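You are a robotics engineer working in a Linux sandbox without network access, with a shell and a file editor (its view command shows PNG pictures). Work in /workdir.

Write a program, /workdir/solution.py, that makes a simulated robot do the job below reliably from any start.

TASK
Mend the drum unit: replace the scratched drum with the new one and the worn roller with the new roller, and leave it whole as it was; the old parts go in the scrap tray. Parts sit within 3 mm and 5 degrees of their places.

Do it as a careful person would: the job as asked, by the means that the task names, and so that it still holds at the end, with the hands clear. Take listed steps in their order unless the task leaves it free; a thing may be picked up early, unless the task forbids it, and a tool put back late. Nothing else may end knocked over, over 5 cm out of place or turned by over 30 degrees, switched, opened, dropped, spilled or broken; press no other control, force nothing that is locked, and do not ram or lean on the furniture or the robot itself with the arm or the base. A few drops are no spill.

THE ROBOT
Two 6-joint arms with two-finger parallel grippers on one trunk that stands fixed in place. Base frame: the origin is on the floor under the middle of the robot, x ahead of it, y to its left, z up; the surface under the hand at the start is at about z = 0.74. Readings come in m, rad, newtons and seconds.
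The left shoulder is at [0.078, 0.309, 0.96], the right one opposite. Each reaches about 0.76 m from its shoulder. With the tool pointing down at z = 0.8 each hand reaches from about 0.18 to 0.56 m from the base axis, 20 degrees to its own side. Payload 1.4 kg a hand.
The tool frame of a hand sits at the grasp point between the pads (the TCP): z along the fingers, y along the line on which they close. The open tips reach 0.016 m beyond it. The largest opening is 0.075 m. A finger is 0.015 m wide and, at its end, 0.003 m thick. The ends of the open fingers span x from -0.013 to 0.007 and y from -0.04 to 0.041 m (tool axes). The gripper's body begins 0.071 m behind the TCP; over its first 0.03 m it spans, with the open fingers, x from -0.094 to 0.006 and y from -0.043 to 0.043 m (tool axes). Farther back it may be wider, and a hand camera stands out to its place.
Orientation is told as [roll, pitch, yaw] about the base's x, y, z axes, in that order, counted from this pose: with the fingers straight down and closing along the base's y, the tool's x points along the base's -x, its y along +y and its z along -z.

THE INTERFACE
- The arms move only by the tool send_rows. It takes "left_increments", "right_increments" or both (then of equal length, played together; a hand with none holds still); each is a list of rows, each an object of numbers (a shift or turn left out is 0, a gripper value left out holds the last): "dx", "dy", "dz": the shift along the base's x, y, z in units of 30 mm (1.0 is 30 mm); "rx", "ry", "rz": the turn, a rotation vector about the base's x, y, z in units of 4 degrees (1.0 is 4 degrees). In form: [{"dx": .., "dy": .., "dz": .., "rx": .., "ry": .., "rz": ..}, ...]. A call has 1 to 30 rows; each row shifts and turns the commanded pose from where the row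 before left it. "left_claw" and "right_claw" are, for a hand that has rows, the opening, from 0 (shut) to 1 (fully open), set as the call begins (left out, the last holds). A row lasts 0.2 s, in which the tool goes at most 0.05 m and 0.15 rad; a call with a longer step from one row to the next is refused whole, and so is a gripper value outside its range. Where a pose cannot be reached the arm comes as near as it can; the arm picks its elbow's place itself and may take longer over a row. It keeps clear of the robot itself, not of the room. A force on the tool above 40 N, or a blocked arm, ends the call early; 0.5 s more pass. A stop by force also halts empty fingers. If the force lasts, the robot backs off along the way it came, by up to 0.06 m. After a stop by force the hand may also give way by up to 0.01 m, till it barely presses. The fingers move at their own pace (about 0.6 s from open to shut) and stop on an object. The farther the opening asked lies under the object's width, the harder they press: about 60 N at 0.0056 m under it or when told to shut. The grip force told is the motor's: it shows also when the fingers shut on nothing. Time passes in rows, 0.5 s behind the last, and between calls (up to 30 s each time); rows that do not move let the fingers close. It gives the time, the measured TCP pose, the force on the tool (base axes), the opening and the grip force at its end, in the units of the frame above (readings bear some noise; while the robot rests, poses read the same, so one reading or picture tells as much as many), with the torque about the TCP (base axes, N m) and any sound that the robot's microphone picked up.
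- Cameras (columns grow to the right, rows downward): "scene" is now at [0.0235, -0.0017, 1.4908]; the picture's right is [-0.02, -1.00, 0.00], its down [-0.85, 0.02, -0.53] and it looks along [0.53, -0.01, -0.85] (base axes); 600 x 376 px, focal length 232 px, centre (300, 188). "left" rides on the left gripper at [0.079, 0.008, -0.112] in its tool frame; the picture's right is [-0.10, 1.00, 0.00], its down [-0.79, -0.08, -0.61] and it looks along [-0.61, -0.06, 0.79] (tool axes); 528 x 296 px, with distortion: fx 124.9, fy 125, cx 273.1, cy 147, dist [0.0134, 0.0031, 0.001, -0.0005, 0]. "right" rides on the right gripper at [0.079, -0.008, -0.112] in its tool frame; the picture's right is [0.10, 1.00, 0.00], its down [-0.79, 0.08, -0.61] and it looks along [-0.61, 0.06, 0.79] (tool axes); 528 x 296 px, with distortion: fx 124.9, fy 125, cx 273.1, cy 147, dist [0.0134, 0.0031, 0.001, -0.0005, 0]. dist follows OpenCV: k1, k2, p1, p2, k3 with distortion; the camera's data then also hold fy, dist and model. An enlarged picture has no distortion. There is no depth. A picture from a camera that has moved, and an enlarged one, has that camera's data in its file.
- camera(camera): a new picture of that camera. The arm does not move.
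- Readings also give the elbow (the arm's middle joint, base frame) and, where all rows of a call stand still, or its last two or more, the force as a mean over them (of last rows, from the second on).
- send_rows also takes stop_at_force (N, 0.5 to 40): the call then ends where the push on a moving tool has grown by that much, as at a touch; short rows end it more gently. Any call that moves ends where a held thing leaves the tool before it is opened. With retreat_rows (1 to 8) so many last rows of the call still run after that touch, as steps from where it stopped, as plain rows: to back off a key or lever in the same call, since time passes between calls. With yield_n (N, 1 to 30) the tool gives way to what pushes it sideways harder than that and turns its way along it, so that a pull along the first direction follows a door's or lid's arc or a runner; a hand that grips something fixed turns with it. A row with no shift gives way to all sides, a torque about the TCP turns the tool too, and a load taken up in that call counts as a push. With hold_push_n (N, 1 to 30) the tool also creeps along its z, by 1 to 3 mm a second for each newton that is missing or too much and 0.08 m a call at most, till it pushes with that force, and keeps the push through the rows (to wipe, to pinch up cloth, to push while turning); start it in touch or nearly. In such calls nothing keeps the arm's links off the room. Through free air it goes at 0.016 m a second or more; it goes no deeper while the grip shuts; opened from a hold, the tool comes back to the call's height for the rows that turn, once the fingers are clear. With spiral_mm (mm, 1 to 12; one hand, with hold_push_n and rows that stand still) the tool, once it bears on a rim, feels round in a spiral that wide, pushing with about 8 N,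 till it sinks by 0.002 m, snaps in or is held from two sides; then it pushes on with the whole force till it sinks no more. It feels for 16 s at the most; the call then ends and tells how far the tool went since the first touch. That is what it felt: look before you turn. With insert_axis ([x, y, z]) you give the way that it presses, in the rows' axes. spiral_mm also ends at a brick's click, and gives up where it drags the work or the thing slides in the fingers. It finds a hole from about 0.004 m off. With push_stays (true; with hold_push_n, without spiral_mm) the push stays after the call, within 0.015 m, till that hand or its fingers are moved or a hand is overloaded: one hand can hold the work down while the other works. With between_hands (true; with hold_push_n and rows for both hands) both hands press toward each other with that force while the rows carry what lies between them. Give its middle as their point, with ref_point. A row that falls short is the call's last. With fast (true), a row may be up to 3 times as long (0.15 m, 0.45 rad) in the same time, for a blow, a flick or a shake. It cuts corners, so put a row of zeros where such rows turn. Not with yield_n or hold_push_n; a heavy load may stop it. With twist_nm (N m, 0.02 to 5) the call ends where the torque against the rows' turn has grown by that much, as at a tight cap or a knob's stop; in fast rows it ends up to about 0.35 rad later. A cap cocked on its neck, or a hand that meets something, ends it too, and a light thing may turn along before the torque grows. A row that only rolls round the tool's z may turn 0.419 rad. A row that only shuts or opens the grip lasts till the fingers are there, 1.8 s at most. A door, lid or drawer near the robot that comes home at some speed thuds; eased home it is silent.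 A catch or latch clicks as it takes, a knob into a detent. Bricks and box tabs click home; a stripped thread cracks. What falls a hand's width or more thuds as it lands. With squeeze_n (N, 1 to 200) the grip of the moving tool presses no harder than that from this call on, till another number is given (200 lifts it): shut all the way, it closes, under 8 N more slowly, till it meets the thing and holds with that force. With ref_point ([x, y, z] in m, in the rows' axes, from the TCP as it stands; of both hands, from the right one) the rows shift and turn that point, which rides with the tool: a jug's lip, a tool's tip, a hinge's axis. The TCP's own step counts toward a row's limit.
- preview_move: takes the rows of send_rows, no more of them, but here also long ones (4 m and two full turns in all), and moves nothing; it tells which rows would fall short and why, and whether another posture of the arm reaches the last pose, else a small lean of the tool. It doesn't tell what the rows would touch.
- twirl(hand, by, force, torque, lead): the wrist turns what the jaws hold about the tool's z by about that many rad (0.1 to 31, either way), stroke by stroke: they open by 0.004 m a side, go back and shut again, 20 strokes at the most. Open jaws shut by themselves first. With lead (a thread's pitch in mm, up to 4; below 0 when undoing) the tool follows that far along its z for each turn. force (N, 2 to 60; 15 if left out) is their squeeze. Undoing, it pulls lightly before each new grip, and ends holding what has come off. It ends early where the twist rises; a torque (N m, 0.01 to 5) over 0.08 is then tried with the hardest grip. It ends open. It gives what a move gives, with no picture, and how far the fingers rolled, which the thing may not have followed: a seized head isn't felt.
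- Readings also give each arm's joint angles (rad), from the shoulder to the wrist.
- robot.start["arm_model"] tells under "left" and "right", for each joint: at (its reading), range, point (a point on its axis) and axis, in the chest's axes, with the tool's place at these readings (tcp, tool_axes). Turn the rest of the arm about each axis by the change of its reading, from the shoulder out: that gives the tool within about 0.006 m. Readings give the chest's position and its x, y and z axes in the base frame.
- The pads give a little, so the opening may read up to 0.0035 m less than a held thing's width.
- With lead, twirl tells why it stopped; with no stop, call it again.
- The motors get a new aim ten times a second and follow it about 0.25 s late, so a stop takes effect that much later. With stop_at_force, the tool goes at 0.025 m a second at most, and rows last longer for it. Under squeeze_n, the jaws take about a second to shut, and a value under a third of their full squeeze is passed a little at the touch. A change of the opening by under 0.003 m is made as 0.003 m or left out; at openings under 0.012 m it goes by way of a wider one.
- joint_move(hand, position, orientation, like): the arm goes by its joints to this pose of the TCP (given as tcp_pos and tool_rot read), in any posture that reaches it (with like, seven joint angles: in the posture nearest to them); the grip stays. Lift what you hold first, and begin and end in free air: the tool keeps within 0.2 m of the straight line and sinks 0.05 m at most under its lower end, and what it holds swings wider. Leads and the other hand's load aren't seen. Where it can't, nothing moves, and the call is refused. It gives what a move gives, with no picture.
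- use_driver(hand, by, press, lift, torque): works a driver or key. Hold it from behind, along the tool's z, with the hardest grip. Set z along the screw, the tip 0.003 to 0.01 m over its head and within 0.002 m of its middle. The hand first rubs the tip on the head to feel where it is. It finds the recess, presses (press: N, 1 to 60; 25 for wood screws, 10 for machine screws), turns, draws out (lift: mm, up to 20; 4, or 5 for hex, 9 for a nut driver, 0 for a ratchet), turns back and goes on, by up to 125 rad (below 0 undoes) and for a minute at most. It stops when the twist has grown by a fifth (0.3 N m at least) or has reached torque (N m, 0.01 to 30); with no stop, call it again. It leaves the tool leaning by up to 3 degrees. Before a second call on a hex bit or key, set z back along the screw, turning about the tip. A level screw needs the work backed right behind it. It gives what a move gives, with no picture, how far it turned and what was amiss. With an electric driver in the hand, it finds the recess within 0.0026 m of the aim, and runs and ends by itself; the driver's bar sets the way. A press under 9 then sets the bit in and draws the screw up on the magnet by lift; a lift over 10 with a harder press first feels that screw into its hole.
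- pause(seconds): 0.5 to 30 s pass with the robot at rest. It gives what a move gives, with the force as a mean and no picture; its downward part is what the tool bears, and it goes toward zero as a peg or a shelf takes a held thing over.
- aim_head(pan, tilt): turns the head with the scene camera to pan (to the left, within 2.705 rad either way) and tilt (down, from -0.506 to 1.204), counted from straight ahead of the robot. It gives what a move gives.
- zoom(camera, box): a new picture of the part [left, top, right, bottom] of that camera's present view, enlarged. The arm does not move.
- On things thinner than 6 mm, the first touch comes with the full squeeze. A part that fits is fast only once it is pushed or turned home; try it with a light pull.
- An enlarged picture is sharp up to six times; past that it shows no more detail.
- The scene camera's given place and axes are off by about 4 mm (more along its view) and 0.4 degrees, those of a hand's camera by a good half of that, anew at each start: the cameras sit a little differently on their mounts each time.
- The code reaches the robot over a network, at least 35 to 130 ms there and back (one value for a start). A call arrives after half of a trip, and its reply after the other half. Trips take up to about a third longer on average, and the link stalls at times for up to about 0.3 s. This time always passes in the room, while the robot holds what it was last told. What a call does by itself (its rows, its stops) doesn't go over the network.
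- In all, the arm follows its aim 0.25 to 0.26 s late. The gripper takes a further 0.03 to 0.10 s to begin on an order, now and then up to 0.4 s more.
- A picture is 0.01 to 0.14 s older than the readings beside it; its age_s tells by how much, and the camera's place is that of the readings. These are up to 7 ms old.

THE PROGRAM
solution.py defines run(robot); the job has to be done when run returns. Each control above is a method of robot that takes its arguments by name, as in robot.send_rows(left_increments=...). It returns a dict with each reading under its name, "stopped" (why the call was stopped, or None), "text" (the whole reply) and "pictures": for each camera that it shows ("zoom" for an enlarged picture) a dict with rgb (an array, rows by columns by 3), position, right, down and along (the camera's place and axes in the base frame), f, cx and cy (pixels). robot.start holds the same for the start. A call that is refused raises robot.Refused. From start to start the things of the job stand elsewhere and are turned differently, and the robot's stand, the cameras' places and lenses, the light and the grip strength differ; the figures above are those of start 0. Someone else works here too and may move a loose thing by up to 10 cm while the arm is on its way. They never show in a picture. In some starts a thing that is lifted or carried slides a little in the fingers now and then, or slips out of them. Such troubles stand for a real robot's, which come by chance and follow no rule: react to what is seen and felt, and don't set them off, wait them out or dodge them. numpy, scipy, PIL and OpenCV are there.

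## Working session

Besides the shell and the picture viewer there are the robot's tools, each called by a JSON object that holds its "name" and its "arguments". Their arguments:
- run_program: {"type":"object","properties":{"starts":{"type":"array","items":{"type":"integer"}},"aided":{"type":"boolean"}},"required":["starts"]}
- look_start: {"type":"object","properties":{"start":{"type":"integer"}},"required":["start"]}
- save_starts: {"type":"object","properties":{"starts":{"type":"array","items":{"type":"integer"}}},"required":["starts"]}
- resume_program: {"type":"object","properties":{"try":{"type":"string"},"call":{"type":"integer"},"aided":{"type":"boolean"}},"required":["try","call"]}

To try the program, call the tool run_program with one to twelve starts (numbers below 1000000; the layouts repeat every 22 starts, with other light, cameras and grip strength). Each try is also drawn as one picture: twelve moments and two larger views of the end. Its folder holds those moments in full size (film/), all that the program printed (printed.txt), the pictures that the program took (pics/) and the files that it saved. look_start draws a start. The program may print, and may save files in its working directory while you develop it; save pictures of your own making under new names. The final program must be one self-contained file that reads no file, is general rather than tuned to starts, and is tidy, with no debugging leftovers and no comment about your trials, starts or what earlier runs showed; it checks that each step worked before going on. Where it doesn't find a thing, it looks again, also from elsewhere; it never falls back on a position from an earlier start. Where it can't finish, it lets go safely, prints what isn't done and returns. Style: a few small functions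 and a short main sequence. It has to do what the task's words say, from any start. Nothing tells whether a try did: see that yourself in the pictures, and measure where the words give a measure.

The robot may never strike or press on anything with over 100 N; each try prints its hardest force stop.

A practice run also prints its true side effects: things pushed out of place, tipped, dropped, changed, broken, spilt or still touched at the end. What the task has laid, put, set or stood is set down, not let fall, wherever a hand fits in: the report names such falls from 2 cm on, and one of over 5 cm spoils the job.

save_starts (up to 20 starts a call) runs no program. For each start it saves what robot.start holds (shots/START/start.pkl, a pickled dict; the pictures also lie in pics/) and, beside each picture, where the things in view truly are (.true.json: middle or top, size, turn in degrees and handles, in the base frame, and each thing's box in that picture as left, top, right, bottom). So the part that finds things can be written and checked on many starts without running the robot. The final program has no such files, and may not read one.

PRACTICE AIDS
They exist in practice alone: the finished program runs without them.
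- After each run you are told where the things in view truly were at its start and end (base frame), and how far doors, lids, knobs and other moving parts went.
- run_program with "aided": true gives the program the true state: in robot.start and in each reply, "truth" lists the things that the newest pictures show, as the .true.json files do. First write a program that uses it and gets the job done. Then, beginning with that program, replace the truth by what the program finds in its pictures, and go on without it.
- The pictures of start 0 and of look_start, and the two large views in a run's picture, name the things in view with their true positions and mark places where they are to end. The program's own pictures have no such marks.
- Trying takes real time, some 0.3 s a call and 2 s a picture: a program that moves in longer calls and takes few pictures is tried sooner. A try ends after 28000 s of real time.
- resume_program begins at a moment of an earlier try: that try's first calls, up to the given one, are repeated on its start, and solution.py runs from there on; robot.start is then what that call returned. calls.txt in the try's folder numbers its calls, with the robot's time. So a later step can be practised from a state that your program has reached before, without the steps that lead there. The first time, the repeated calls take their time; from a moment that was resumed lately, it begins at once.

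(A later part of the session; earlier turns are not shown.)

```bash
cd /workdir; wc -l src/*.py; cat src/a_geom.py src/b_parts.py
```

```text
  121 src/a_geom.py
   74 src/b_parts.py
  244 src/c_vision.py
  196 src/d_arm.py
  194 src/e_bench.py
  130 src/f_plan.py
  302 src/g_job.py
   38 src/z_main.py
 1299 total
"""Mend the drum unit: the new roller and drum go in, the old ones into the scrap tray.

Lengths are in mm and poses are 4 x 4 matrices. In the frame of the housing x runs along
the rods, y towards the hopper and z up.
"""
import itertools
import re
from collections import namedtuple

import cv2
import numpy as np
from numpy.linalg import inv, norm
from scipy.spatial import ConvexHull
from scipy.spatial.transform import Rotation

TABLE = 740.0
DOWN = np.diag([-1.0, 1.0, -1.0, 1.0])


# ---------------------------------------------------------------- poses and shapes

def pose(position=(0, 0, 0), axes=np.eye(3)):
    matrix = np.eye(4)
    matrix[:3, :3], matrix[:3, 3] = axes, position
    return matrix


def shift(x=0, y=0, z=0):
    return pose((x, y, z))


def twist(step):
    """The pose of a shift and a rotation vector."""
    return pose(step[:3], cv2.Rodrigues(np.array(step[3:], float))[0])


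def turn(axis, degrees):
    return twist(np.eye(6)[3 + 'xyz'.index(axis)] * np.radians(degrees))


def between(start, end):
    """The shift and rotation vector, in base axes, that lead from one pose to another."""
    spin = Rotation.from_matrix(end[:3, :3] @ start[:3, :3].T).as_rotvec()
    return np.r_[end[:3, 3] - start[:3, 3], spin]


def moved(start, step):
    return pose(start[:3, 3] + step[:3], twist(step)[:3, :3] @ start[:3, :3])


def carry(frame, points):
    return np.asarray(points) @ frame[:3, :3].T + frame[:3, 3]


def heading(frame):
    return np.degrees(np.arctan2(frame[1, 0], frame[0, 0]))


def level(frame):
    """The same place and heading, lying flat."""
    return pose(frame[:3, 3]) @ turn('z', heading(frame))


class Solid:
    """A convex piece of one colour."""

    def __init__(self, corners, colour):
        self.corners, self.colour = np.array(corners, float), colour
        hull = ConvexHull(self.corners)
        self.planes = np.unique(hull.equations.round(6), axis=0)
        edges = np.array([(face[k - 1], face[k - 2], i, j)
                          for i, face in enumerate(hull.simplices)
                          for k, j in enumerate(hull.neighbors[i])
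                          if j > i and hull.equations[i, :3] @ hull.equations[j, :3] < 0.99999])
        self.ends, self.sides = self.corners[edges[:, :2]], hull.equations[edges[:, 2:]]
        self.low, self.high = self.corners.min(0), self.corners.max(0)


def block(xs, ys, zs, colour, rounding=0):
    corners = np.array(list(itertools.product(xs, ys, zs)), float)
    ways = np.array(list(itertools.product((0, 1), repeat=3))[1:])
    insets = rounding * (ways / norm(ways, axis=1)[:, None] - 1)
    corners = corners[:, None] + np.sign(corners - corners.mean(0))[:, None] * insets
    return Solid(np.unique(corners.reshape(-1, 3), axis=0), colour)


def rod(xs, radius, colour):
    angles = np.linspace(0, 2 * np.pi, 32 if radius > 5 else 16, endpoint=False)
    return Solid([(x, radius * np.cos(a), radius * np.sin(a)) for x in xs for a in angles], colour)


def both_ends(near, far):
    return (-far, -near), (near, far)


class Body:
    """Solids at a pose, which is given relative to the body that they ride on, if any."""

    def __init__(self, solids, local, parent=None):
        self.solids, self.local, self.parent = solids, local, parent

    @property
    def pose(self):
        return self.local if self.parent is None else self.parent.pose @ self.local

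    @property
    def corners(self):
        return carry(self.pose, np.vstack([solid.corners for solid in self.solids]))

    def rides(self, other):
        return self is other or (self.parent is not None and self.parent.rides(other))

    def attach(self, parent):
        self.local, self.parent = self.pose if parent is None else inv(parent.pose) @ self.pose, parent

    def distance(self, points):
        """How near any of the points comes to the boxes round the solids."""
        points = carry(inv(self.pose), points)
        return min(norm(np.maximum(np.maximum(solid.low - points, points - solid.high), 0), axis=1).min()
                   for solid in self.solids)


# ---------------------------------------------------------------- the things

HOUSING = [
    block((-139, 139), (-38.5, 39), (0, 8.2), 'black', 1.5),
    block((-125, 125), (9.2, 39), (5, 34.5), 'black', 3),
    block((-30, 30), (18.2, 34.3), (34.4, 34.6), 'white'),
    block((-105, 105), (7.7, 10.2), (27.7, 30.8), 'amber'),
    *[block(xs, (-33, -5), (7, 60), 'black') for xs in both_ends(135, 139)],
    *[block(xs, ys, (7, 60), 'black') for xs in both_ends(119.5, 135) for ys in ((-33, -23.5), (-14.5, -5))],
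    *[block(xs, (16.3, 29.5), (34, 45), 'black') for xs in both_ends(66.5, 93.5)]]
GUARD = [
    block((-108, 108), (-47.3, 15.4), (-9, -6.7), 'orange'),
    block((-108, 108), (-47.3, -45), (-33.7, -8), 'orange'),
    block((-108, 108), (7.8, 15.4), (-23.4, -8), 'orange'),
    block((-29, 29), (-7, 7), (-9, 7), 'orange', 2),
    block((-45, 45), (-40.3, -20.2), (-6.8, -6.6), 'white'),
    *[block(xs, (9, 14), (-33.7, -23), 'orange') for xs in both_ends(70.5, 89.5)]]
CLIP = [
    block((-7.1, 7.1), (-12.1, 12.1), (-7.4, 7.4), 'ivory', 2),
    block((-5.5, 5.5), (-3.8, 3.8), (-17.6, -7), 'ivory')]
DRUM = [
    rod((-110, 110), 12, 'teal'),
    *[rod(xs, 11.9, 'ivory') for xs in both_ends(110, 118)],
    *[rod(xs, 3.4, 'steel') for xs in both_ends(118, 133.5)]]
PINS = [rod(xs, 2, 'steel') for xs in both_ends(112, 133.5)]
NEW_ROLLER = [rod((-112, 112), 6, 'rubber'), *PINS]
WORN_ROLLER = [rod((-112, 112), 6, 'grey'), *PINS]
TRAY = [
    block((-147, 147), (-52, 52), (0, 4), 'red'),
    *[block(xs, (-50, 50), (2, 32), 'red') for xs in both_ends(147, 149.5)],
    *[block((-145, 145), ys, (4, 32), 'red') for ys in both_ends(52, 55)],
    *[block(xs, (-36, 36), (5, 26), 'white') for xs in both_ends(149.5, 149.7)]]
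STAND = [block((-300, 170), (-450, 450), (0, 865), 'robot')]


class Thing(Body):
    """A thing of the job; foot is how high its origin stands over the table."""

    def __init__(self, name, solids):
        super().__init__(solids, np.eye(4))
        self.name, self.round, self.foot = name, False, -min(solid.low[2] for solid in solids)


class Part(Thing):
    """A part of the unit.

    seat is its place in the housing, entry how far it travels into that place, and snaps
    whether it is held there by a push fit. It is gripped across widths (along its y, and its x if
    there are two) with the fingertips depth below its origin.
    """

    def __init__(self, name, solids, seat, entry, widths, depth, snaps=False):
        super().__init__(name, solids)
        self.local, self.seat, self.entry = seat, seat, entry
        self.widths, self.depth, self.snaps = widths, depth, snaps
        self.round, self.fast = len(widths) == 1, False


def guard_part():
    return Part('guard', GUARD, shift(0, 11.5, 69), 10, (14.2, 60), 4.5, snaps=True)


def clip_part(end):
    return Part('clip', CLIP, shift(128 * end, -19, 67.1), 10.5, (24.2, 14.2), 3.5, snaps=True)


def drum_part(name):
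    return Part(name, DRUM, shift(0, -19, 44), 28, (24,), 9)


def roller_part(name, solids):
    return Part(name, solids, shift(0, -19, 26), 36.5, (12,), 5)
```

```bash
cd /workdir; cat src/c_vision.py src/d_arm.py
```

```text
# ---------------------------------------------------------------- fitting shapes to pictures

COLOURS = {'ground': (112, 114, 104), 'black': (38, 36, 38), 'rubber': (25, 24, 25), 'grey': (115, 112, 100),
           'white': (205, 198, 182), 'ivory': (190, 182, 165), 'steel': (140, 128, 120), 'amber': (110, 85, 35),
           'orange': (205, 105, 35), 'teal': (25, 125, 100), 'red': (115, 35, 32)}
HUES = {'orange': (1, -0.3, -0.7), 'red': (1, -0.6, -0.6), 'teal': (-1, 0.65, 0.35)}
PALE = {'ground', 'grey', 'ivory', 'steel'}
EDGE_BIAS, EDGE_STEP, REACHES, VOTE_REACH = 2.0, 2.5, (8, 6, 4, 3, 2, 1.5, 1), 28


class View:
    """An undistorted picture and the body of the camera that took it."""

    def __init__(self, picture, camera):
        self.rgb, self.focal, self.camera = picture['rgb'], picture['f'], camera
        self.centre = np.array([picture['cx'], picture['cy']]) - 0.5
        self.size = np.array(self.rgb.shape[1::-1])
        self.image = cv2.GaussianBlur(self.rgb.astype(np.float32), (0, 0), 0.8)

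    def pixels(self, points):
        """Where points, given in the camera's frame, show."""
        return points[..., :2] / np.maximum(points[..., 2:], 0.1) * self.focal + self.centre

    def rays(self, pixels):
        return np.c_[(pixels - self.centre) / self.focal, np.ones(len(pixels))]

    def sample(self, pixels, image=None):
        pixels = pixels.astype(np.float32)
        return cv2.remap(self.image if image is None else image, pixels[..., 0], pixels[..., 1], cv2.INTER_LINEAR,
                         borderMode=cv2.BORDER_REPLICATE)

    def edges(self, way, colour, either, reach):
        """A map, at half size, of whether there is an edge within reach that faces a way and falls off along a colour."""
        shade = cv2.pyrDown(self.image @ np.float32(colour))
        right, down = cv2.Sobel(shade, -1, 1, 0) / 8, cv2.Sobel(shade, -1, 0, 1) / 8
        slope, across = -np.cos(way) * right - np.sin(way) * down, np.sin(way) * right - np.cos(way) * down
        step = max(EDGE_STEP, 6 * np.median(abs(slope)))
        strength = np.tanh((((abs(slope) if either else slope) - 1.5 * abs(across)).clip(0) / step) ** 3)
        return cv2.GaussianBlur(cv2.dilate(strength, np.ones((int(reach) | 1,) * 2)), (0, 0), reach / 3)

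    def cover(self, bodies):
        """A mask of the pixels on or next to the bodies."""
        mask = np.zeros(self.size[::-1], np.uint8)
        for solid, frame in self.pieces(bodies):
            corners = np.clip(self.pixels(carry(frame, solid.corners)), -5000, 5000)
            cv2.fillConvexPoly(mask, cv2.convexHull(corners.round().astype(np.int32)), 1)
        return cv2.dilate(mask, np.ones((7, 7))) > 0

    def pieces(self, bodies):
        """The solids of the bodies, each with its pose in the camera's frame."""
        frames = [inv(self.camera.pose) @ body.pose for body in bodies]
        return [(solid, frame) for body, frame in zip(bodies, frames) for solid in body.solids]


def first_met(pieces, rays):
    """For each ray of a camera, the number of the nearest piece on it, or -1. The robot counts a little larger."""
    nearest, which = np.full(len(rays), np.inf), np.full(len(rays), -1)
    for number, (solid, frame) in enumerate(pieces):
        normals = solid.planes[:, :3] @ frame[:3, :3].T
        slopes = rays @ normals.T + 1e-12
        depths = (normals @ frame[:3, 3] - solid.planes[:, 3] + 2 * (solid.colour == 'robot')) / slopes
        entry = np.where(slopes < 0, depths, 0).max(1)
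        met = (entry > 0) & (entry < np.where(slopes > 0, depths, np.inf).min(1)) & (entry < nearest)
        nearest[met], which[met] = entry[met], number
    return which


def silhouette(view, solid, frame):
    """Points along a solid's outline in the camera's frame, and their outward normals in the picture."""
    facing = solid.sides @ inv(frame)[:, 3]
    starts, ends = carry(frame, solid.ends[facing[:, 0] * facing[:, 1] < 0]).transpose(1, 0, 2)
    lengths = norm(ends - starts, axis=1) * view.focal / np.maximum(np.minimum(starts, ends)[:, 2], 50)
    counts = np.clip(lengths / 4 + 0.5, 1, 120).astype(int)
    edge = np.repeat(np.arange(len(counts)), counts)
    along = (np.arange(len(edge)) - (np.cumsum(counts) - counts)[edge] + 0.5) / counts[edge]
    points = starts[edge] + (ends - starts)[edge] * along[:, None]
    normals = np.cross(starts, ends)[edge]
    normals = -np.sign(normals @ carry(frame, solid.corners.mean(0)))[:, None] * normals[:, :2]
    pixels = view.pixels(points)
    inside = (points[:, 2] > 20) & (pixels > 4).all(1) & (pixels < view.size - 5).all(1)
    return points[inside], (normals / norm(normals, axis=1)[:, None])[inside]


def contrast(inner, outer):
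    """The direction in colour along which one side of an edge stands out, and whether it may also go the other way."""
    step = np.subtract(COLOURS[inner], COLOURS[outer])
    for name, hue in HUES.items():
        if name in (inner, outer) and {inner, outer} != {'teal', 'black'}:
            step = np.multiply(hue, 1 if name == inner else -1)
            break
    either = {inner, outer} <= PALE or {inner, outer} == {'black', 'rubber'}
    return np.r_[np.ones(3) / 3 ** 0.5 if either else step / norm(step), either]


def outline(view, subjects, others):
    """The edges of the subjects that a view should show: their points, normals, contrasts and owners."""
    found = [silhouette(view, *piece) for piece in view.pieces(subjects)]
    piece = np.repeat(np.arange(len(found)), [len(points) for points, _ in found])
    points, normals = (np.vstack(part) for part in zip(*found))
    pieces = view.pieces([*subjects, *others])
    colours = np.array([solid.colour for solid, _ in pieces] + ['ground'])
    owners = np.array([number for number, body in enumerate(subjects) for _ in body.solids])
    pixels = np.vstack([view.pixels(points) + side * normals for side in (-2, 2)])
    inner, outer = first_met(pieces, view.rays(pixels)).reshape(2, -1)
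    shown = (inner == piece) & (colours[outer] != 'robot') & (colours[outer] != colours[piece])
    pairs = list(zip(colours[piece[shown]], colours[outer[shown]]))
    table = {pair: contrast(*pair) for pair in set(pairs)}
    return points[shown], normals[shown], np.array([table[pair] for pair in pairs]), owners[piece[shown]]


def find_edges(view, pixels, normals, contrasts, reach):
    """How far along each normal the picture's edge lies, and how strong it is."""
    offsets = np.arange(-reach - 1, reach + 1.01, 0.5)
    line = pixels[:, None] + offsets[None, :, None] * normals[:, None]
    across = (normals[:, ::-1] * [1, -1])[:, None]
    profile = sum(view.sample(line + side * across) for side in (-1.5, 0, 1.5)) / 3
    slope = np.einsum('nsc,nc->ns', profile[:, :-2] - profile[:, 2:], contrasts[:, :3])
    slope = np.where(contrasts[:, 3:], abs(slope), slope)
    peaks = (slope[:, 1:-1] >= slope[:, :-2]) & (slope[:, 1:-1] > slope[:, 2:])
    scores = peaks * slope[:, 1:-1] * np.exp(-0.5 * (offsets[2:-2] / (0.8 * reach)) ** 2)
    best = scores.argmax(1)
    before, peak, after = (slope[np.arange(len(best)), best + k] for k in range(3))
    offset = offsets[best + 2] + 0.25 * (before - after) / np.minimum(before - 2 * peak + after, -1e-6)
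    seen = scores.max(1) > 0
    return offset * seen, peak * seen


def pixel_slopes(view, points, normals, body):
    """How far edge points move along their normals as they follow a body's shifts and turns in its level axes."""
    frame = inv(view.camera.pose) @ level(body.pose)
    gradient = np.c_[normals, -(normals * points[:, :2]).sum(1) / points[:, 2]] * view.focal / points[:, 2:]
    gradient = gradient @ frame[:3, :3]
    return np.c_[gradient, np.cross(carry(inv(frame), points), gradient)]


def vote(view, subjects, others):
    """The level motion of the subjects that lays their outlines on the most edges; ends count as much as sides."""
    points, normals, contrasts, _ = outline(view, subjects, others)
    if len(points) < 8:
        return np.eye(4)
    frame = level(subjects[0].pose)
    slopes = pixel_slopes(view, points, normals, subjects[0])[:, :2] ** 2
    weights = (slopes / (1 + slopes.sum(0))).sum(1)
    ways = np.round(np.arctan2(normals[:, 1], normals[:, 0]) / np.pi * 8) % 16 * np.pi / 8
    kinds, kind = np.unique(np.c_[ways, contrasts], axis=0, return_inverse=True)
    reach = 1.4 * view.focal / np.median(points[:, 2])
    maps = np.array([view.edges(way, colour, either, reach) for way, *colour, either in kinds])
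    shifts = np.array(list(itertools.product(*[np.linspace(-VOTE_REACH, VOTE_REACH, 21)] * 2, [0])))
    seen, results = inv(view.camera.pose) @ frame, []
    for angle in np.linspace(-12, 12, 13):
        turned = carry(seen @ turn('z', angle) @ inv(seen), points)
        pixels = np.clip(view.pixels(turned + (shifts @ seen[:3, :3].T)[:, None]) / 2, 0, view.size / 2 - 1).astype(int)
        scores = maps[kind, pixels[..., 1], pixels[..., 0]] @ weights
        scores *= 1 - 0.03 * ((shifts / VOTE_REACH) ** 2).sum(1) - 0.03 * (angle / 12) ** 2
        results.append((scores.max(), pose(shifts[scores.argmax()]) @ turn('z', angle)))
    return frame @ max(results, key=lambda result: result[0])[1] @ inv(frame)


def fit(views, subjects, others, doubts, reaches=REACHES):
    """Move the bodies in doubt till the subjects' outlines lie on the edges in the views.

    doubts gives for each such body how far it may be off along (mm) and about (degrees) its level axes.
    Each round looks for edges within the next of the reaches (mm), and allows for blur making a subject
    look thicker or thinner. The other bodies only hide things. Gives each subject's match: the share of
    its outline that was found at its ends or along its sides, whichever is less.
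    """
    spread = (np.array(list(doubts.values())) * np.r_[1, 1, 1, np.radians([1, 1, 1])]).ravel() + 1e-6
    change = np.zeros(len(spread))
    for reach in reaches:
        matrix, vector, tally = np.diag(spread ** -2), -change / spread ** 2, np.zeros((len(subjects), 2, 2))
        for view in views:
            points, normals, contrasts, owners = outline(view, subjects, others)
            scale = view.focal / np.median(points[:, 2]) if len(points) else np.inf
            if reach * scale > 45:
                continue
            window = max(round(reach * scale), 3)
            offset, strength = find_edges(view, view.pixels(points), normals, contrasts, window)
            weight = (strength > 3) / (1 + (offset / (0.3 * window)) ** 2) ** 2 / (0.5 * window) ** 2
            slopes = np.hstack([pixel_slopes(view, points, normals, body) * np.array(
                [subject.rides(body) - view.camera.rides(body) for subject in subjects])[owners, None]
                for body in doubts])
            matrix += slopes.T @ (slopes * weight[:, None])
            vector += slopes.T @ (offset * weight)
            found = (strength > 3) & (abs(offset) < max(1.5, 0.7 * scale))
            for number, subject in enumerate(subjects):
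                own = owners == number
                pull, total = slopes.T @ (own * weight), own @ weight + EDGE_BIAS ** -2
                matrix -= np.outer(pull, pull) / total
                vector -= pull * (offset @ (own * weight)) / total
                ways = pixel_slopes(view, points, normals, subject)[:, :2] ** 2
                tally[number] += np.array([found & own, own]) @ (ways / ways.sum(1)[:, None])
        step = np.linalg.solve(matrix, vector)
        change += step
        for body, part in zip(doubts, step.reshape(-1, 6)):
            axes = inv(body.pose) @ level(body.pose)
            body.local = body.local @ axes @ twist(part) @ inv(axes)
    return dict(zip(subjects, (tally[:, 0] / (tally[:, 1] + 3)).min(1)))


# ---------------------------------------------------------------- searching pictures

AREA_MIDDLE, AREA_EXTENT = (490, 50), (330, 500)


def top_view(view, image, height):
    """An image in a view's pixels laid flat on a level plane over the work area, and the (x, y) of each cell."""
    xs, ys = (np.arange(-size, size, 2.0) + middle for middle, size in zip(AREA_MIDDLE, AREA_EXTENT))
    grid = np.stack(np.meshgrid(xs, ys, [height], indexing='ij'), -1)[:, :, 0]
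    return view.sample(view.pixels(carry(inv(view.camera.pose), grid)), image), grid[..., :2]


def likeness(image, colour):
    """How strongly each pixel leans towards a colour."""
    total = image.sum(-1) + 30
    if colour in HUES:
        return (image @ np.array(HUES[colour], np.float32)) / total
    return np.log(total) if colour == 'ivory' else -np.log(total)


def bars(scores, grid, length, width, count):
    """The best places (x, y, heading) for a bar that stands out from its surroundings in a map of scores."""
    cell, side = grid[1, 0, 0] - grid[0, 0, 0], int(np.hypot(*scores.shape))
    long, wide, found = round(length / cell), round(width / cell), []
    band = max(3, wide // 2)
    for angle in np.arange(0, 180, max(3, 400 / length)):
        warp = cv2.getRotationMatrix2D((scores.shape[1] / 2, scores.shape[0] / 2), -angle, 1)
        warp[:, 2] += (side - np.array(scores.shape[::-1])) / 2
        turned = cv2.warpAffine(scores, warp, (side, side), borderMode=cv2.BORDER_REPLICATE)
        along, across = cv2.blur(turned, (band, long)), cv2.blur(turned, (wide, band))
        flanks = np.maximum(*(np.roll(along, way * ((wide + band) // 2 + 2), 1) for way in (-1, 1)))
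        ends = np.maximum(*(np.roll(across, way * ((long + band) // 2 + 2), 0) for way in (-1, 1)))
        response = cv2.blur(turned, (wide, long)) - 0.75 * flanks - 0.25 * ends
        rows, columns = np.nonzero(response == cv2.dilate(response, np.ones((long | 1, 2 * wide + 1))))
        cells = np.c_[columns, rows, np.ones(len(rows))] @ cv2.invertAffineTransform(warp).T
        found += [(response[row, column], *(grid[0, 0] + spot[::-1] * cell), angle)
                  for row, column, spot in zip(rows, columns, cells)
                  if (spot > 0).all() and (spot < scores.shape[::-1]).all()]
    best = []
    for _, x, y, angle in sorted(found, reverse=True):
        if len(best) < count and all(np.hypot(x - other[0], y - other[1]) > max(width, length / 6) for other in best):
            best.append((x, y, angle))
    return best


# ---------------------------------------------------------------- the arms

def finger(side, sections, colour):
    """A finger from its cross-sections (z, back edge, thickness)."""
    return [Solid([(x, side * y, z) for z, back, thick in pair for x in (back, 7.3) for y in (0, thick)], colour)
            for pair in zip(sections, sections[1:])]


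def skin(solids, spacing):
    """Points spread along the edges of solids."""
    return np.vstack([np.linspace(start, end, int(norm(end - start) / spacing) + 2)
                      for solid in solids for start, end in solid.ends])


FINGER_SECTIONS = (16, -4, 2.8), (-6, -22, 6.9), (-45, -56, 22), (-71, -82, 28)
FINGERS = {side: finger(side, FINGER_SECTIONS, 'robot') for side in (-1, 1)}
PALM = [block((-94, 7), (-45, 45), (-101, -60), 'robot'), block((-80, -8), (-36, 36), (-205, -100), 'robot'),
        block((74, 104), (-22, 22), (-138, -108), 'robot'), block((-8, 75), (-12, 12), (-130, -116), 'robot')]
FINGER_SKIN, PALM_SKIN = skin(FINGERS[1], 5), skin(PALM, 12)
UPPER_ARM, FOREARM, WRIST = 264.0, 252.2, 74.0
LINKS = [block((-40, length + 40), (-40, 40), (-40, 40), 'robot') for length in (UPPER_ARM, FOREARM, WRIST)]
LINK_SKINS = [skin([link], 20) for link in LINKS]
TOOL = shift(44, 0, 166.3)
JOINT_LIMITS = np.array([(-2.5, 2.5), (-3.1, 0.48), (0.26, 2.8), (-1.29, 1.77), (-1.53, 1.53), (-2.05, 2.05)])
STIFFNESS = np.array([230, 280, 180, 12, 12, 13]) * 1000
STILL = np.zeros(6)


def camera_pose(picture):
    axes = Rotation.from_matrix(np.c_[picture['right'], picture['down'], picture['along']])
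    return pose(np.array(picture['position']) * 1000, axes.as_matrix())


class Arm:
    """One arm. Its hand is where the motors say, corrected by what its camera has shown."""

    def __init__(self, robot, name, readings):
        self.robot, self.name, self.readings = robot, name, readings
        self.side = 1 if name == 'left' else -1
        self.base = np.array(readings['chest position']) * 1000 + (60, 300 * self.side, 0)
        self.home = shift(250, 420 * self.side, 980) @ DOWN
        self.place_error, self.joint_error = np.zeros(3), np.zeros(6)
        self.aim, self.touch, self.snapped = self.told, None, False
        self.hand = Body(PALM, self.told)
        self.camera = Body([], inv(self.told) @ camera_pose(robot.start['pictures'][name]), self.hand)

    def read(self, what):
        return self.readings[f'{self.name}_{what}']

    @property
    def told(self):
        axes = Rotation.from_euler('xyz', self.read('tool_rot')).as_matrix()
        return pose(np.array(self.read('tcp_pos')) * 1000, axes) @ DOWN

    @property
    def pose(self):
        return pose(self.place_error) @ self.forward(self.joints(self.told) + self.joint_error)

    @property
    def gap(self):
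        return self.read('finger_gap') * 1000

    def learn(self):
        """Correct the readings so that they give the hand's fitted pose."""
        for _ in range(3):
            joints = self.joints(self.told) + self.joint_error
            turns = [between(self.forward(joints), self.forward(joints + 0.01 * row))[3:] for row in np.eye(6)[3:]]
            self.joint_error[3:] += 0.01 * np.linalg.solve(np.transpose(turns), between(self.pose, self.hand.pose)[3:])
            self.place_error += between(self.pose, self.hand.pose)[:3]

    def joints(self, target):
        """The six joint angles that reach a pose."""
        wrist = pose(-self.base) @ target @ inv(TOOL)
        swing = np.arctan2(wrist[1, 3], wrist[0, 3])
        wrist = shift(-20) @ turn('z', -np.degrees(swing)) @ wrist
        pitch = np.arctan2(-wrist[2, 2], wrist[0, 2])
        out, down = wrist[0, 3] - WRIST * np.cos(pitch), -wrist[2, 3] - WRIST * np.sin(pitch)
        stretch = (out ** 2 + down ** 2 - UPPER_ARM ** 2 - FOREARM ** 2) / (2 * UPPER_ARM * FOREARM)
        bend = np.arccos(np.clip(stretch, -1, 1))
        lift = np.arctan2(down, out) - np.arctan2(FOREARM * np.sin(bend), UPPER_ARM + FOREARM * np.cos(bend))
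        return np.array([swing, lift, bend, pitch - lift - bend, np.arcsin(wrist[1, 2]),
                         np.arctan2(wrist[1, 0], wrist[1, 1])])

    def frames(self, joints):
        """The poses of the three links and of the tool."""
        swing, lift, bend, pitch, side, roll = np.degrees(joints)
        upper = pose(self.base) @ turn('z', swing) @ shift(20) @ turn('y', lift)
        fore = upper @ shift(UPPER_ARM) @ turn('y', bend)
        wrist = fore @ shift(FOREARM) @ turn('y', pitch)
        return upper, fore, wrist, wrist @ shift(WRIST) @ turn('z', side) @ turn('y', 90) @ turn('z', roll) @ TOOL

    def forward(self, joints):
        return self.frames(joints)[-1]

    def motors(self, target):
        """What the motors read with the hand truly at a pose."""
        return self.joints(pose(-self.place_error) @ target) - self.joint_error

    def margin(self, target):
        """How far (rad) the joints stay from their limits at a pose."""
        joints = self.motors(target)
        stretch = 1.6 * (np.cos(JOINT_LIMITS[2, 0]) - np.cos(joints[2]))
        return min((joints - JOINT_LIMITS[:, 0]).min(), (JOINT_LIMITS[:, 1] - joints).min(), stretch)

    def bodies(self, frame=None):
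        """The palm, fingers and links, as they are or with the hand at another pose."""
        hand = self.hand if frame is None else Body(PALM, frame)
        return [hand, *(Body(solids, shift(y=side * self.gap / 2), hand) for side, solids in FINGERS.items()),
                *(Body([solid], link) for solid, link in zip(LINKS, self.frames(self.joints(hand.pose))))]

    def skin(self, frame):
        """Points on the palm and links with the hand at a pose."""
        links = zip(self.frames(self.joints(frame)), LINK_SKINS)
        return np.vstack([carry(frame, PALM_SKIN), *(carry(*link) for link in list(links)[1:])])

    def send(self, steps, gap=None, **options):
        """Play steps of the tool; gives the last reply."""
        rows = [dict(zip(('dx', 'dy', 'dz', 'rx', 'ry', 'rz'), [*step[:3] / 30, *np.degrees(step[3:]) / 4]))
                for step in steps]
        if gap is not None:
            options[self.name + '_claw'] = float(np.clip(gap / 75, 0, 1))
        for first in range(0, len(rows), 30):
            reply = self.robot.send_rows(**{self.name + '_increments': rows[first:first + 30]}, **options)
            self.readings.update(reply)
            sounds = re.findall(r'\b(snap|pop)\b', reply['text'])
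            self.snapped = sounds[-1] == 'snap' if sounds else self.snapped
            if reply['stopped']:
                break
        self.hand.local = self.pose
        self.aim = self.told if reply['stopped'] else moved(self.aim, np.sum(steps, axis=0))
        return reply

    def way(self, target):
        return between(self.told, self.forward(self.motors(target)))

    def step(self, change, pace=25, after=(), **options):
        """Move straight by a shift and turn, at most pace mm a row."""
        change = np.r_[change, STILL][:6]
        count = int(max(norm(change[:3]) / pace, norm(change[3:]) / 0.12)) + 1
        return self.send([change / count] * count + list(after), **options)

    def go(self, target, **options):
        return self.step(self.way(target), **options)

    def settle(self, target, tolerance=0.7, **options):
        """Move to a pose and nudge the arm, which friction holds back, till it is there."""
        self.go(target, **options)
        for _ in range(7):
            error = self.way(target)
            if norm(error * (1, 1, 0.5, 80, 80, 80)) < tolerance or self.force() > 8:
                break
            self.step(0.8 * error, after=[STILL])
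        self.aim = self.told

    def travel(self, target, load=np.zeros((1, 3)), **options):
        """Move to a pose with all joints turning evenly, keeping the load's points (tool frame) from dipping."""
        start, end = self.joints(self.told), self.motors(target)
        path = [self.forward(joints) for joints in np.linspace(start, end, int(abs(end - start).max() / 0.06) + 2)]
        lowest = np.array([carry(frame, load)[:, 2].min() for frame in path])
        path = [shift(z=dip) @ frame for dip, frame in zip(np.maximum(min(lowest[[0, -1]]) - lowest, 0), path)]
        path = [self.forward(np.clip(self.joints(frame), *JOINT_LIMITS.T)) for frame in path]
        return self.send([between(*pair) for pair in zip([self.told, *path[1:]], path[1:])], **options)

    def bear(self, force):
        """Aim the soft joints so that the fingertips, where they are, bear straight down with a force."""
        joints = self.joints(self.told)
        heights = np.array([carry(self.forward(joints + row), (0, 0, 14))[2] for row in np.eye(7, 6, -1) / 1000])
        target = self.forward(joints - force * 1000 * (heights[1:] - heights[0]) / STIFFNESS)
        return self.step(between(self.aim, target), pace=4, after=[STILL] * 2)

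    def press(self, force):
        """Go down till something is met, and bear on it with a force or till it snaps home."""
        for _ in range(8):
            if self.force() > 4:
                break
            self.step([0, 0, -2], after=[STILL] * 2)
        self.touch, load = shift(z=1.5) @ self.aim, self.force()
        while 4 < self.force() < force - 3 and load < 1.4 * force and not self.snapped:
            load += np.clip(0.6 * (force - self.force()), 3, 6)
            if self.bear(load)['stopped']:
                break

    def ease(self, share=1):
        """Take back a press, or a share of it."""
        if self.touch is not None:
            self.step(share * between(self.aim, self.touch), pace=6)
        self.touch = None

    def grip(self, gap, **options):
        return self.send([STILL], gap, **options)

    def force(self):
        """The upward force on the tool."""
        return self.read('wrist_force')[2]
```

```bash
cd /workdir; cat src/e_bench.py src/f_plan.py
```

```text
# ---------------------------------------------------------------- knowing where things are

HAND_WINDOW = np.array([[-1.3, -1.18], [1.3, 0.28]])
SLIDES, ANYWHERE, HELD = (8, 8, 0, 0, 0, 6), (8, 8, 6, 0, 0, 6), (3, 3, 3, 2, 2, 2)
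LOOSE, LOOSE_ROD = (8, 8, 1, 1, 1, 6), (8, 8, 4, 0, 0.5, 4)
HAND_BY_UNIT, HAND_BY_PART = (6, 6, 6, 3, 3, 3), (2, 2, 3, 0.5, 0.5, 0.5)
SEEN, SURE = 0.45, 0.72


class Trouble(Exception):
    """A step did not go as planned."""


def box_points(middle, extent, height=TABLE):
    return np.array([(*np.add(middle, np.multiply(extent, signs)), height)
                     for signs in itertools.product((-1, 1), repeat=2)])


class Bench:
    """The robot, the things of the job and the ways of looking at them."""

    def __init__(self, robot):
        self.robot, self.lenses = robot, robot.start['pictures']
        readings = dict(robot.start)
        self.arms = [Arm(robot, name, readings) for name in ('left', 'right')]
        self.scene, self.scene_doubt, self.first = None, (0, 0, 6, 0.2, 0.2, 0.2), None
        self.housing, self.tray = Thing('housing', HOUSING), Thing('scrap tray', TRAY)
        self.guard, self.clips = guard_part(), [clip_part(-1), clip_part(1)]
        self.old_drum, self.new_drum = drum_part('scratched drum'), drum_part('new drum')
        self.worn_roller = roller_part('worn roller', WORN_ROLLER)
        self.new_roller = roller_part('new roller', NEW_ROLLER)
        self.things = [self.guard, *self.clips, self.old_drum, self.worn_roller]
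        for part in self.things:
            part.parent = self.housing

    def group(self, thing):
        """A thing with all that is fixed to it."""
        root = self.housing if thing.rides(self.housing) else thing
        return [root, *(other for other in self.things if other is not root and other.rides(root))]

    def view(self, arm, points):
        """An enlarged picture of points, from an arm's camera or else from the head."""
        name, camera = (arm.name, arm.camera) if arm else ('scene', self.scene)
        lens = self.lenses[name]
        centre, size = np.array([lens['cx'], lens['cy']]), np.array(lens['rgb'].shape[1::-1])
        local = carry(inv(camera.pose), points)
        rays = local[:, :2] / np.maximum(local[:, 2:], 1)
        pixels = np.clip((np.clip(rays, *HAND_WINDOW) if arm else rays) * lens['f'] + centre, 0, size)
        span = np.clip((np.ptp(pixels, axis=0) / size).max(), 1 / 6, 1) * size
        corner = np.clip((pixels.max(0) + pixels.min(0) - span) / 2, 0, size - span)
        box = [round(edge) for edge in (*corner, *(corner + span))]
        return View(self.robot.zoom(camera=name, box=box)['pictures']['zoom'], camera)

    def overview(self, arm=None):
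        return self.view(arm, box_points(AREA_MIDDLE, AREA_EXTENT))

    def view_of(self, arm, bodies, border):
        corners = np.vstack([body.corners for body in bodies])
        return self.view(arm, np.vstack([corners + way * border for way in (*np.eye(3)[:2], *-np.eye(3)[:2])]))

    def others(self, subjects):
        """All that may hide the subjects."""
        return [thing for thing in self.things if thing not in subjects] + [
            body for arm in self.arms for body in arm.bodies()]

    def seek(self, views, subjects, doubts):
        """Fit the bodies in doubt, if need be after a vote on the first; they stay put unless the first subject shows.

        Gives that subject's match.
        """
        start, results = [body.local for body in doubts], []
        group, mover = self.group(subjects[0]), next(iter(doubts))
        for voting, reaches in ((False, REACHES), (True, REACHES[2:]), (True, REACHES)):
            if voting:
                motion = vote(views[0], group, self.others(group))
                mover.local = (motion if mover is group[0] else inv(motion)) @ mover.local
            match = fit(views, subjects, self.others(subjects), doubts, reaches)[subjects[0]]
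            results.append((match, [body.local for body in doubts]))
            for body, local in zip(doubts, start):
                body.local = local
            if match > SURE:
                break
        match, fitted = max(results, key=lambda result: result[0])
        for body, local in zip(doubts, fitted if match > SEEN else start):
            body.local = local
        return match

    def look(self, arm, thing, held=None, detail=None):
        """Fit how the hand stands to a thing and how a held part sits in the hand; tells if the thing is there."""
        group = self.group(thing)
        root, subjects = group[0], group + [held] * bool(held)
        views = [self.view_of(arm, group, 20)]
        if root in (self.housing, self.tray):
            views.append(self.view_of(None, subjects, 20))
            self.seek(views[1:], group, {root: SLIDES})
            doubts = {arm.hand: HAND_BY_UNIT, root: SLIDES}
        else:
            doubts = {root: LOOSE_ROD if root.round else LOOSE, arm.hand: HAND_BY_PART}
        if detail is not None and (root is self.housing or root.round):
            views.append(self.view(arm, box_points(detail[:2], (25, 25), detail[2])))
        if held:
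            doubts[held] = HELD
        match = self.seek(views, subjects, doubts)
        arm.learn()
        return match > SEEN

    def inspect(self, arm, part):
        """Fit how a held part sits in the hand."""
        before = part.local
        if fit([self.view_of(arm, [part], 15)], [part], self.others([part]), {part: HELD}, REACHES[1:])[part] < SEEN:
            part.local = before

    def novelty(self, view):
        """How much each pixel of the overview has changed since the start, the known things left aside."""
        first, covered = self.first
        change = abs(np.log((view.image + 15) / (first.image + 15))).max(-1)
        return change * ~(covered | view.cover(self.others([])))

    def guesses(self, thing, arm):
        """Places at which a thing may lie, each as a list of poses. The head tells pale things by what has changed."""
        marker, view = self.guard if self.guard.rides(thing) else thing, self.overview(arm)
        corners = carry(inv(thing.pose) @ marker.pose, np.vstack([solid.corners for solid in marker.solids[:2]]))
        (length, width, _), middle = np.ptp(corners, axis=0), (corners.min(0) + corners.max(0)) / 2
        height, colour = TABLE + thing.foot + 6 * thing.round, marker.solids[0].colour
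        scores = self.novelty(view) if colour in PALE and not arm else likeness(view.image, colour)
        twins = [other for other in self.things if other.solids is thing.solids and other is not thing]
        scores[view.cover(twins)] = np.median(scores)
        turns = range(0, 180, 20) if thing in self.clips else (0, 180) if thing in (self.housing, self.guard) else (0,)
        return [[shift(x, y, height) @ turn('z', angle + extra) @ shift(*-middle[:2]) for extra in turns]
                for x, y, angle in bars(*top_view(view, scores, height + middle[2]), length, width, 4)]

    def search(self, thing, arm=None):
        """Look for a thing all over the table, from the head or from an arm; tells if it was found."""
        group, start, results = self.group(thing), thing.local, []
        for guesses in self.guesses(thing, arm):
            thing.local = guesses[0]
            view = self.view_of(arm, group, 35)
            for guess in guesses:
                thing.local = guess
                thing.local = vote(view, group, self.others(group)) @ guess
                match = fit([view], group, self.others(group), {thing: ANYWHERE}, REACHES[2:])[thing]
                results.append((match, shift(z=guess[2, 3] - thing.local[2, 3]) @ thing.local))
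            if max(match for match, _ in results) > SURE:
                break
        for _, thing.local in sorted(results, key=lambda result: -result[0])[:2]:
            if self.watch(thing, arm, SEEN + 0.1):
                return True
        thing.local = start
        return False

    def watch(self, thing, arm=None, least=SEEN):
        """Fit a thing, about where it was, in a close picture from the head or an arm; tells if it is there."""
        group = self.group(thing)
        doubts = {group[0]: LOOSE_ROD if group[0].round else ANYWHERE if arm else SLIDES, self.scene: self.scene_doubt}
        return self.seek([self.view_of(arm, group, 25)], group, doubts) > least

    def seated(self, part):
        """Whether the head's camera sees a part in its seat; if so, it is taken to be there."""
        before, part.parent, part.local = (part.parent, part.local), self.housing, part.seat
        view = self.view_of(None, [part], 15)
        match = fit([view], [part], self.others([part]), {part: (1, 1, 1, 1, 1, 1)}, REACHES[2:])[part]
        there = match > 0.4 and self.misfit(part, part.seat).max() < 2.5
        part.parent, part.local = (self.housing, part.seat) if there else before
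        return there

    def misfit(self, part, seat):
        """How far the ends of a part are from those of a seat, along the housing's axes."""
        ends = np.array([part.solids[0].low, part.solids[0].high]) * (1, not part.round, 0)
        return abs(carry(inv(self.housing.pose) @ part.pose, ends) - carry(seat, ends)).max(0)

    def free_places(self):
        """A map of how far each place on the table is from the nearest thing or edge, its brightness and its (x, y)."""
        view = self.overview()
        image, grid = top_view(view, view.image, TABLE)
        shade = np.log(cv2.GaussianBlur(image, (0, 0), 1.2) + 15)
        window = np.ones((5, 5))
        rough = (cv2.dilate(shade, window) - cv2.erode(shade, window)).max(-1) > 0.13
        brightness = image.mean(-1) / np.percentile(image.mean(-1), 75)
        plain = (brightness > 0.5) & (np.ptp(shade, axis=-1) < 0.5)
        near = (grid[..., 0] > 215) & (grid[..., 1] > self.tray.corners[:, 1].min())
        free = np.pad(~rough & plain & near, 1).astype(np.uint8)
        return 2 * cv2.distanceTransform(free, cv2.DIST_L2, 5)[1:-1, 1:-1], brightness, grid

    def align_camera(self, arm):
        """Find where a hand's camera sits on its mount from how it sees the open fingertips."""
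        tips, roots = ([Body(finger(side, sections, colour), shift(y=side * arm.gap / 2), arm.hand) for side in (-1, 1)]
                       for sections, colour in ((FINGER_SECTIONS[:2], 'black'), (FINGER_SECTIONS[1:], 'robot')))
        before = arm.camera.local
        matches = fit([self.view_of(arm, tips, 8)], tips, roots, {arm.camera: (3, 3, 5, 0, 0, 0)})
        if min(matches.values()) < 0.45:
            arm.camera.local = before
            return False
        return True

# ---------------------------------------------------------------- choosing hands and grips

HOVER = 55
HOLD_FORCE, PULL_FORCE, PUSH_FORCE, UNIT_WEIGHT = 28, 9, 29, 5.5


def tip_pose(lean, depth):
    """The tool leaning towards x, with the fingertips' lowest corner depth under the origin."""
    corner = max(7.3 * np.sin(np.radians(lean)), -4 * np.sin(np.radians(lean)))
    return turn('y', -lean) @ DOWN @ shift(-1.5, 0, (depth - 0.8 * corner) / np.cos(np.radians(lean)) - 16)


def grips(part):
    """Ways to hold a part: a cost, the tool's pose in the part's frame and the width between the pads.

    Rods are taken off the middle, so that the hand's camera sees their nearer end.
    """
    for (quarter, width), flip, lean in itertools.product(enumerate(part.widths), (0, 180), range(-10, 45, 5)):
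        if not (part.round and flip):
            cost = ((lean - 8) / 35) ** 2 + 0.4 * (width < 15 and not part.round)
            yield cost, turn('z', 90 * quarter + flip) @ shift(-38 * part.round) @ tip_pose(lean, part.depth), width


def stances(part, frame):
    """The poses in which a part fills the same place, each with a cost."""
    if not part.round:
        return [(0, frame)]
    side = np.cross((0, 0, 1), frame[:3, 0])
    frame = pose(frame[:3, 3], np.c_[frame[:3, 0], side / norm(side), np.cross(frame[:3, 0], side / norm(side))])
    return [((roll / 40) ** 2, frame @ turn('z', flip) @ turn('x', roll))
            for flip in (0, 180) for roll in range(-40, 50, 10)]


def strain(arm, frame):
    """A cost for how near to its limits an arm works at a pose and above it."""
    margin = min(arm.margin(frame), arm.margin(shift(z=HOVER) @ frame))
    return np.inf if margin < 0.1 else 12 * max(0.4 - margin, 0) ** 2


def has_room(arm, frame, gap, obstacles, play):
    """Whether the fingers, the palm and the links stay clear of the table and the obstacles."""
    fingers = np.vstack([carry(frame, (FINGER_SKIN + (0, gap / 2, 0)) * (1, side, 1)) for side in (-1, 1)])
    skin = arm.skin(frame)
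    return (skin[:, 2].min() > TABLE + 35 and Body(STAND, np.eye(4)).distance(skin) > 5
            and all(body.distance(fingers) > play and body.distance(skin) > 8 for body in obstacles))


def best_place(bench, arm, part, grip, gap, places, play=0.8):
    """The cheapest of the places at which an arm can hold a part with a grip, and its cost."""
    obstacles = [thing for thing in bench.things if thing is not part]
    options = [(cost + extra + strain(arm, stance @ grip), stance)
               for cost, place in places for extra, stance in stances(part, place)]
    for cost, stance in sorted(options, key=lambda option: option[0])[:12]:
        if cost < np.inf and has_room(arm, stance @ grip, gap, obstacles, play):
            return cost, stance
    return np.inf, None


def plans(bench, part, places):
    """Ways to take a part so that it can go to one of the places, best first: arm, grip, width, the part's stance."""
    found = []
    for arm, (cost, grip, width) in itertools.product(bench.arms, grips(part)):
        taking, stance = best_place(bench, arm, part, grip, width + 12, [(0, part.pose)])
        if taking < np.inf:
            leaving, _ = best_place(bench, arm, part, grip, width + 10, places)
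            if leaving < np.inf:
                found.append((cost + taking + leaving, (arm, grip, width, stance)))
    return [plan for _, plan in sorted(found, key=lambda option: option[0])]


def holds(part):
    """Ways to press on the hopper so that the housing stays down while a part is pulled: cost and tool pose."""
    for x, y in itertools.product((-117, -55, -25, 0, 25, 55, 117), (20, 33.5)):
        load = (HOLD_FORCE * np.array([x, y]) - PULL_FORCE * part.seat[:2, 3]) / (HOLD_FORCE + UNIT_WEIGHT - PULL_FORCE)
        tipping = (abs(load) / (139, 39)).max()
        if tipping < 1:
            for tilt, towards, spin in itertools.product((0, 12, 24, 36), range(0, 360, 45), range(0, 360, 45)):
                if tilt or not towards:
                    axes = turn('z', towards) @ turn('y', -tilt) @ turn('z', spin) @ DOWN
                    lowest = carry(axes, list(itertools.product((-4, 7.3), (-2.8, 2.8), [16])))
                    tip = lowest[lowest[:, 2] < lowest[:, 2].min() + 1].mean(0)
                    yield tipping ** 4 + (tilt / 40) ** 2, shift(x, y, 34.5) @ pose(-tip) @ axes


def plan_hold(bench, part, puller, frame):
    """The best pose, in the housing's frame, for the other hand to hold it down while a part is pulled."""
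    holder = next(arm for arm in bench.arms if arm is not puller)
    pulling = [body for rise in (0, HOVER) for body in puller.bodies(shift(z=rise) @ frame)]
    options = [(cost + strain(holder, bench.housing.pose @ hold), hold) for cost, hold in holds(part)]
    for cost, hold in sorted(options, key=lambda option: option[0]):
        there = shift(z=5) @ bench.housing.pose @ hold
        if cost < np.inf and has_room(holder, there, 0, bench.things, play=3.5):
            points = np.vstack([holder.skin(there), carry(there, FINGER_SKIN)])
            if all(body.distance(points) > 22 for body in pulling):
                return holder, hold
    return None


def parking_places(bench, part):
    """Free places on the table for a part to stand, with their costs. Clips show best on dark ground."""
    room, brightness, grid = bench.free_places()
    rim, seat, found = skin(part.solids[:1], 10), bench.housing.pose @ part.seat, []
    for turned in range(-120, 121, 30):
        axes = turn('z', heading(seat) + turned)
        cells = np.round(carry(axes, rim)[:, :2] / 2).astype(int)
        clearance = np.min([np.roll(room, tuple(-cell), (0, 1))[::10, ::10] for cell in cells], axis=0)
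        for (x, y), clear, bright in zip(grid[::10, ::10][clearance > 12], clearance[clearance > 12],
                                         brightness[::10, ::10][clearance > 12]):
            way = np.hypot(x - seat[0, 3], y - seat[1, 3])
            cost = max(45 - clear, 0) / 25 + way / 500 + abs(turned) / 200 + max(x - 480, 290 - x, 0) / 100
            found.append((cost + 2.5 * bright * (part in bench.clips), shift(x, y, TABLE + part.foot) @ axes))
    places = []
    for cost, place in sorted(found, key=lambda option: option[0]):
        if len(places) < 40 and all(norm(between(place, other) * (1, 1, 1, 0, 0, 100)) > 45 for _, other in places):
            places.append((cost, place))
    return places


def tray_places(bench, part):
    """Lanes along the scrap tray that are free for a rod."""
    lanes = [bench.tray.pose @ shift(0, y, 4 + part.foot) for y in (-30, -20, 0, 20, 30)]
    axis = np.linspace((-110, 0, 0), (110, 0, 0), 12)
    gaps = [min([30] + [thing.distance(carry(lane, axis)) - part.foot for thing in bench.things
                        if thing not in (part, bench.tray)]) for lane in lanes]
    return [(cost + (30 - gap) / 30, lane) for lane, gap, cost in zip(lanes, gaps, (0.1, 0, 0.6, 0, 0.1)) if gap > 3]


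def seat_places(bench, part):
    return [(0, bench.housing.pose @ part.seat)]
```

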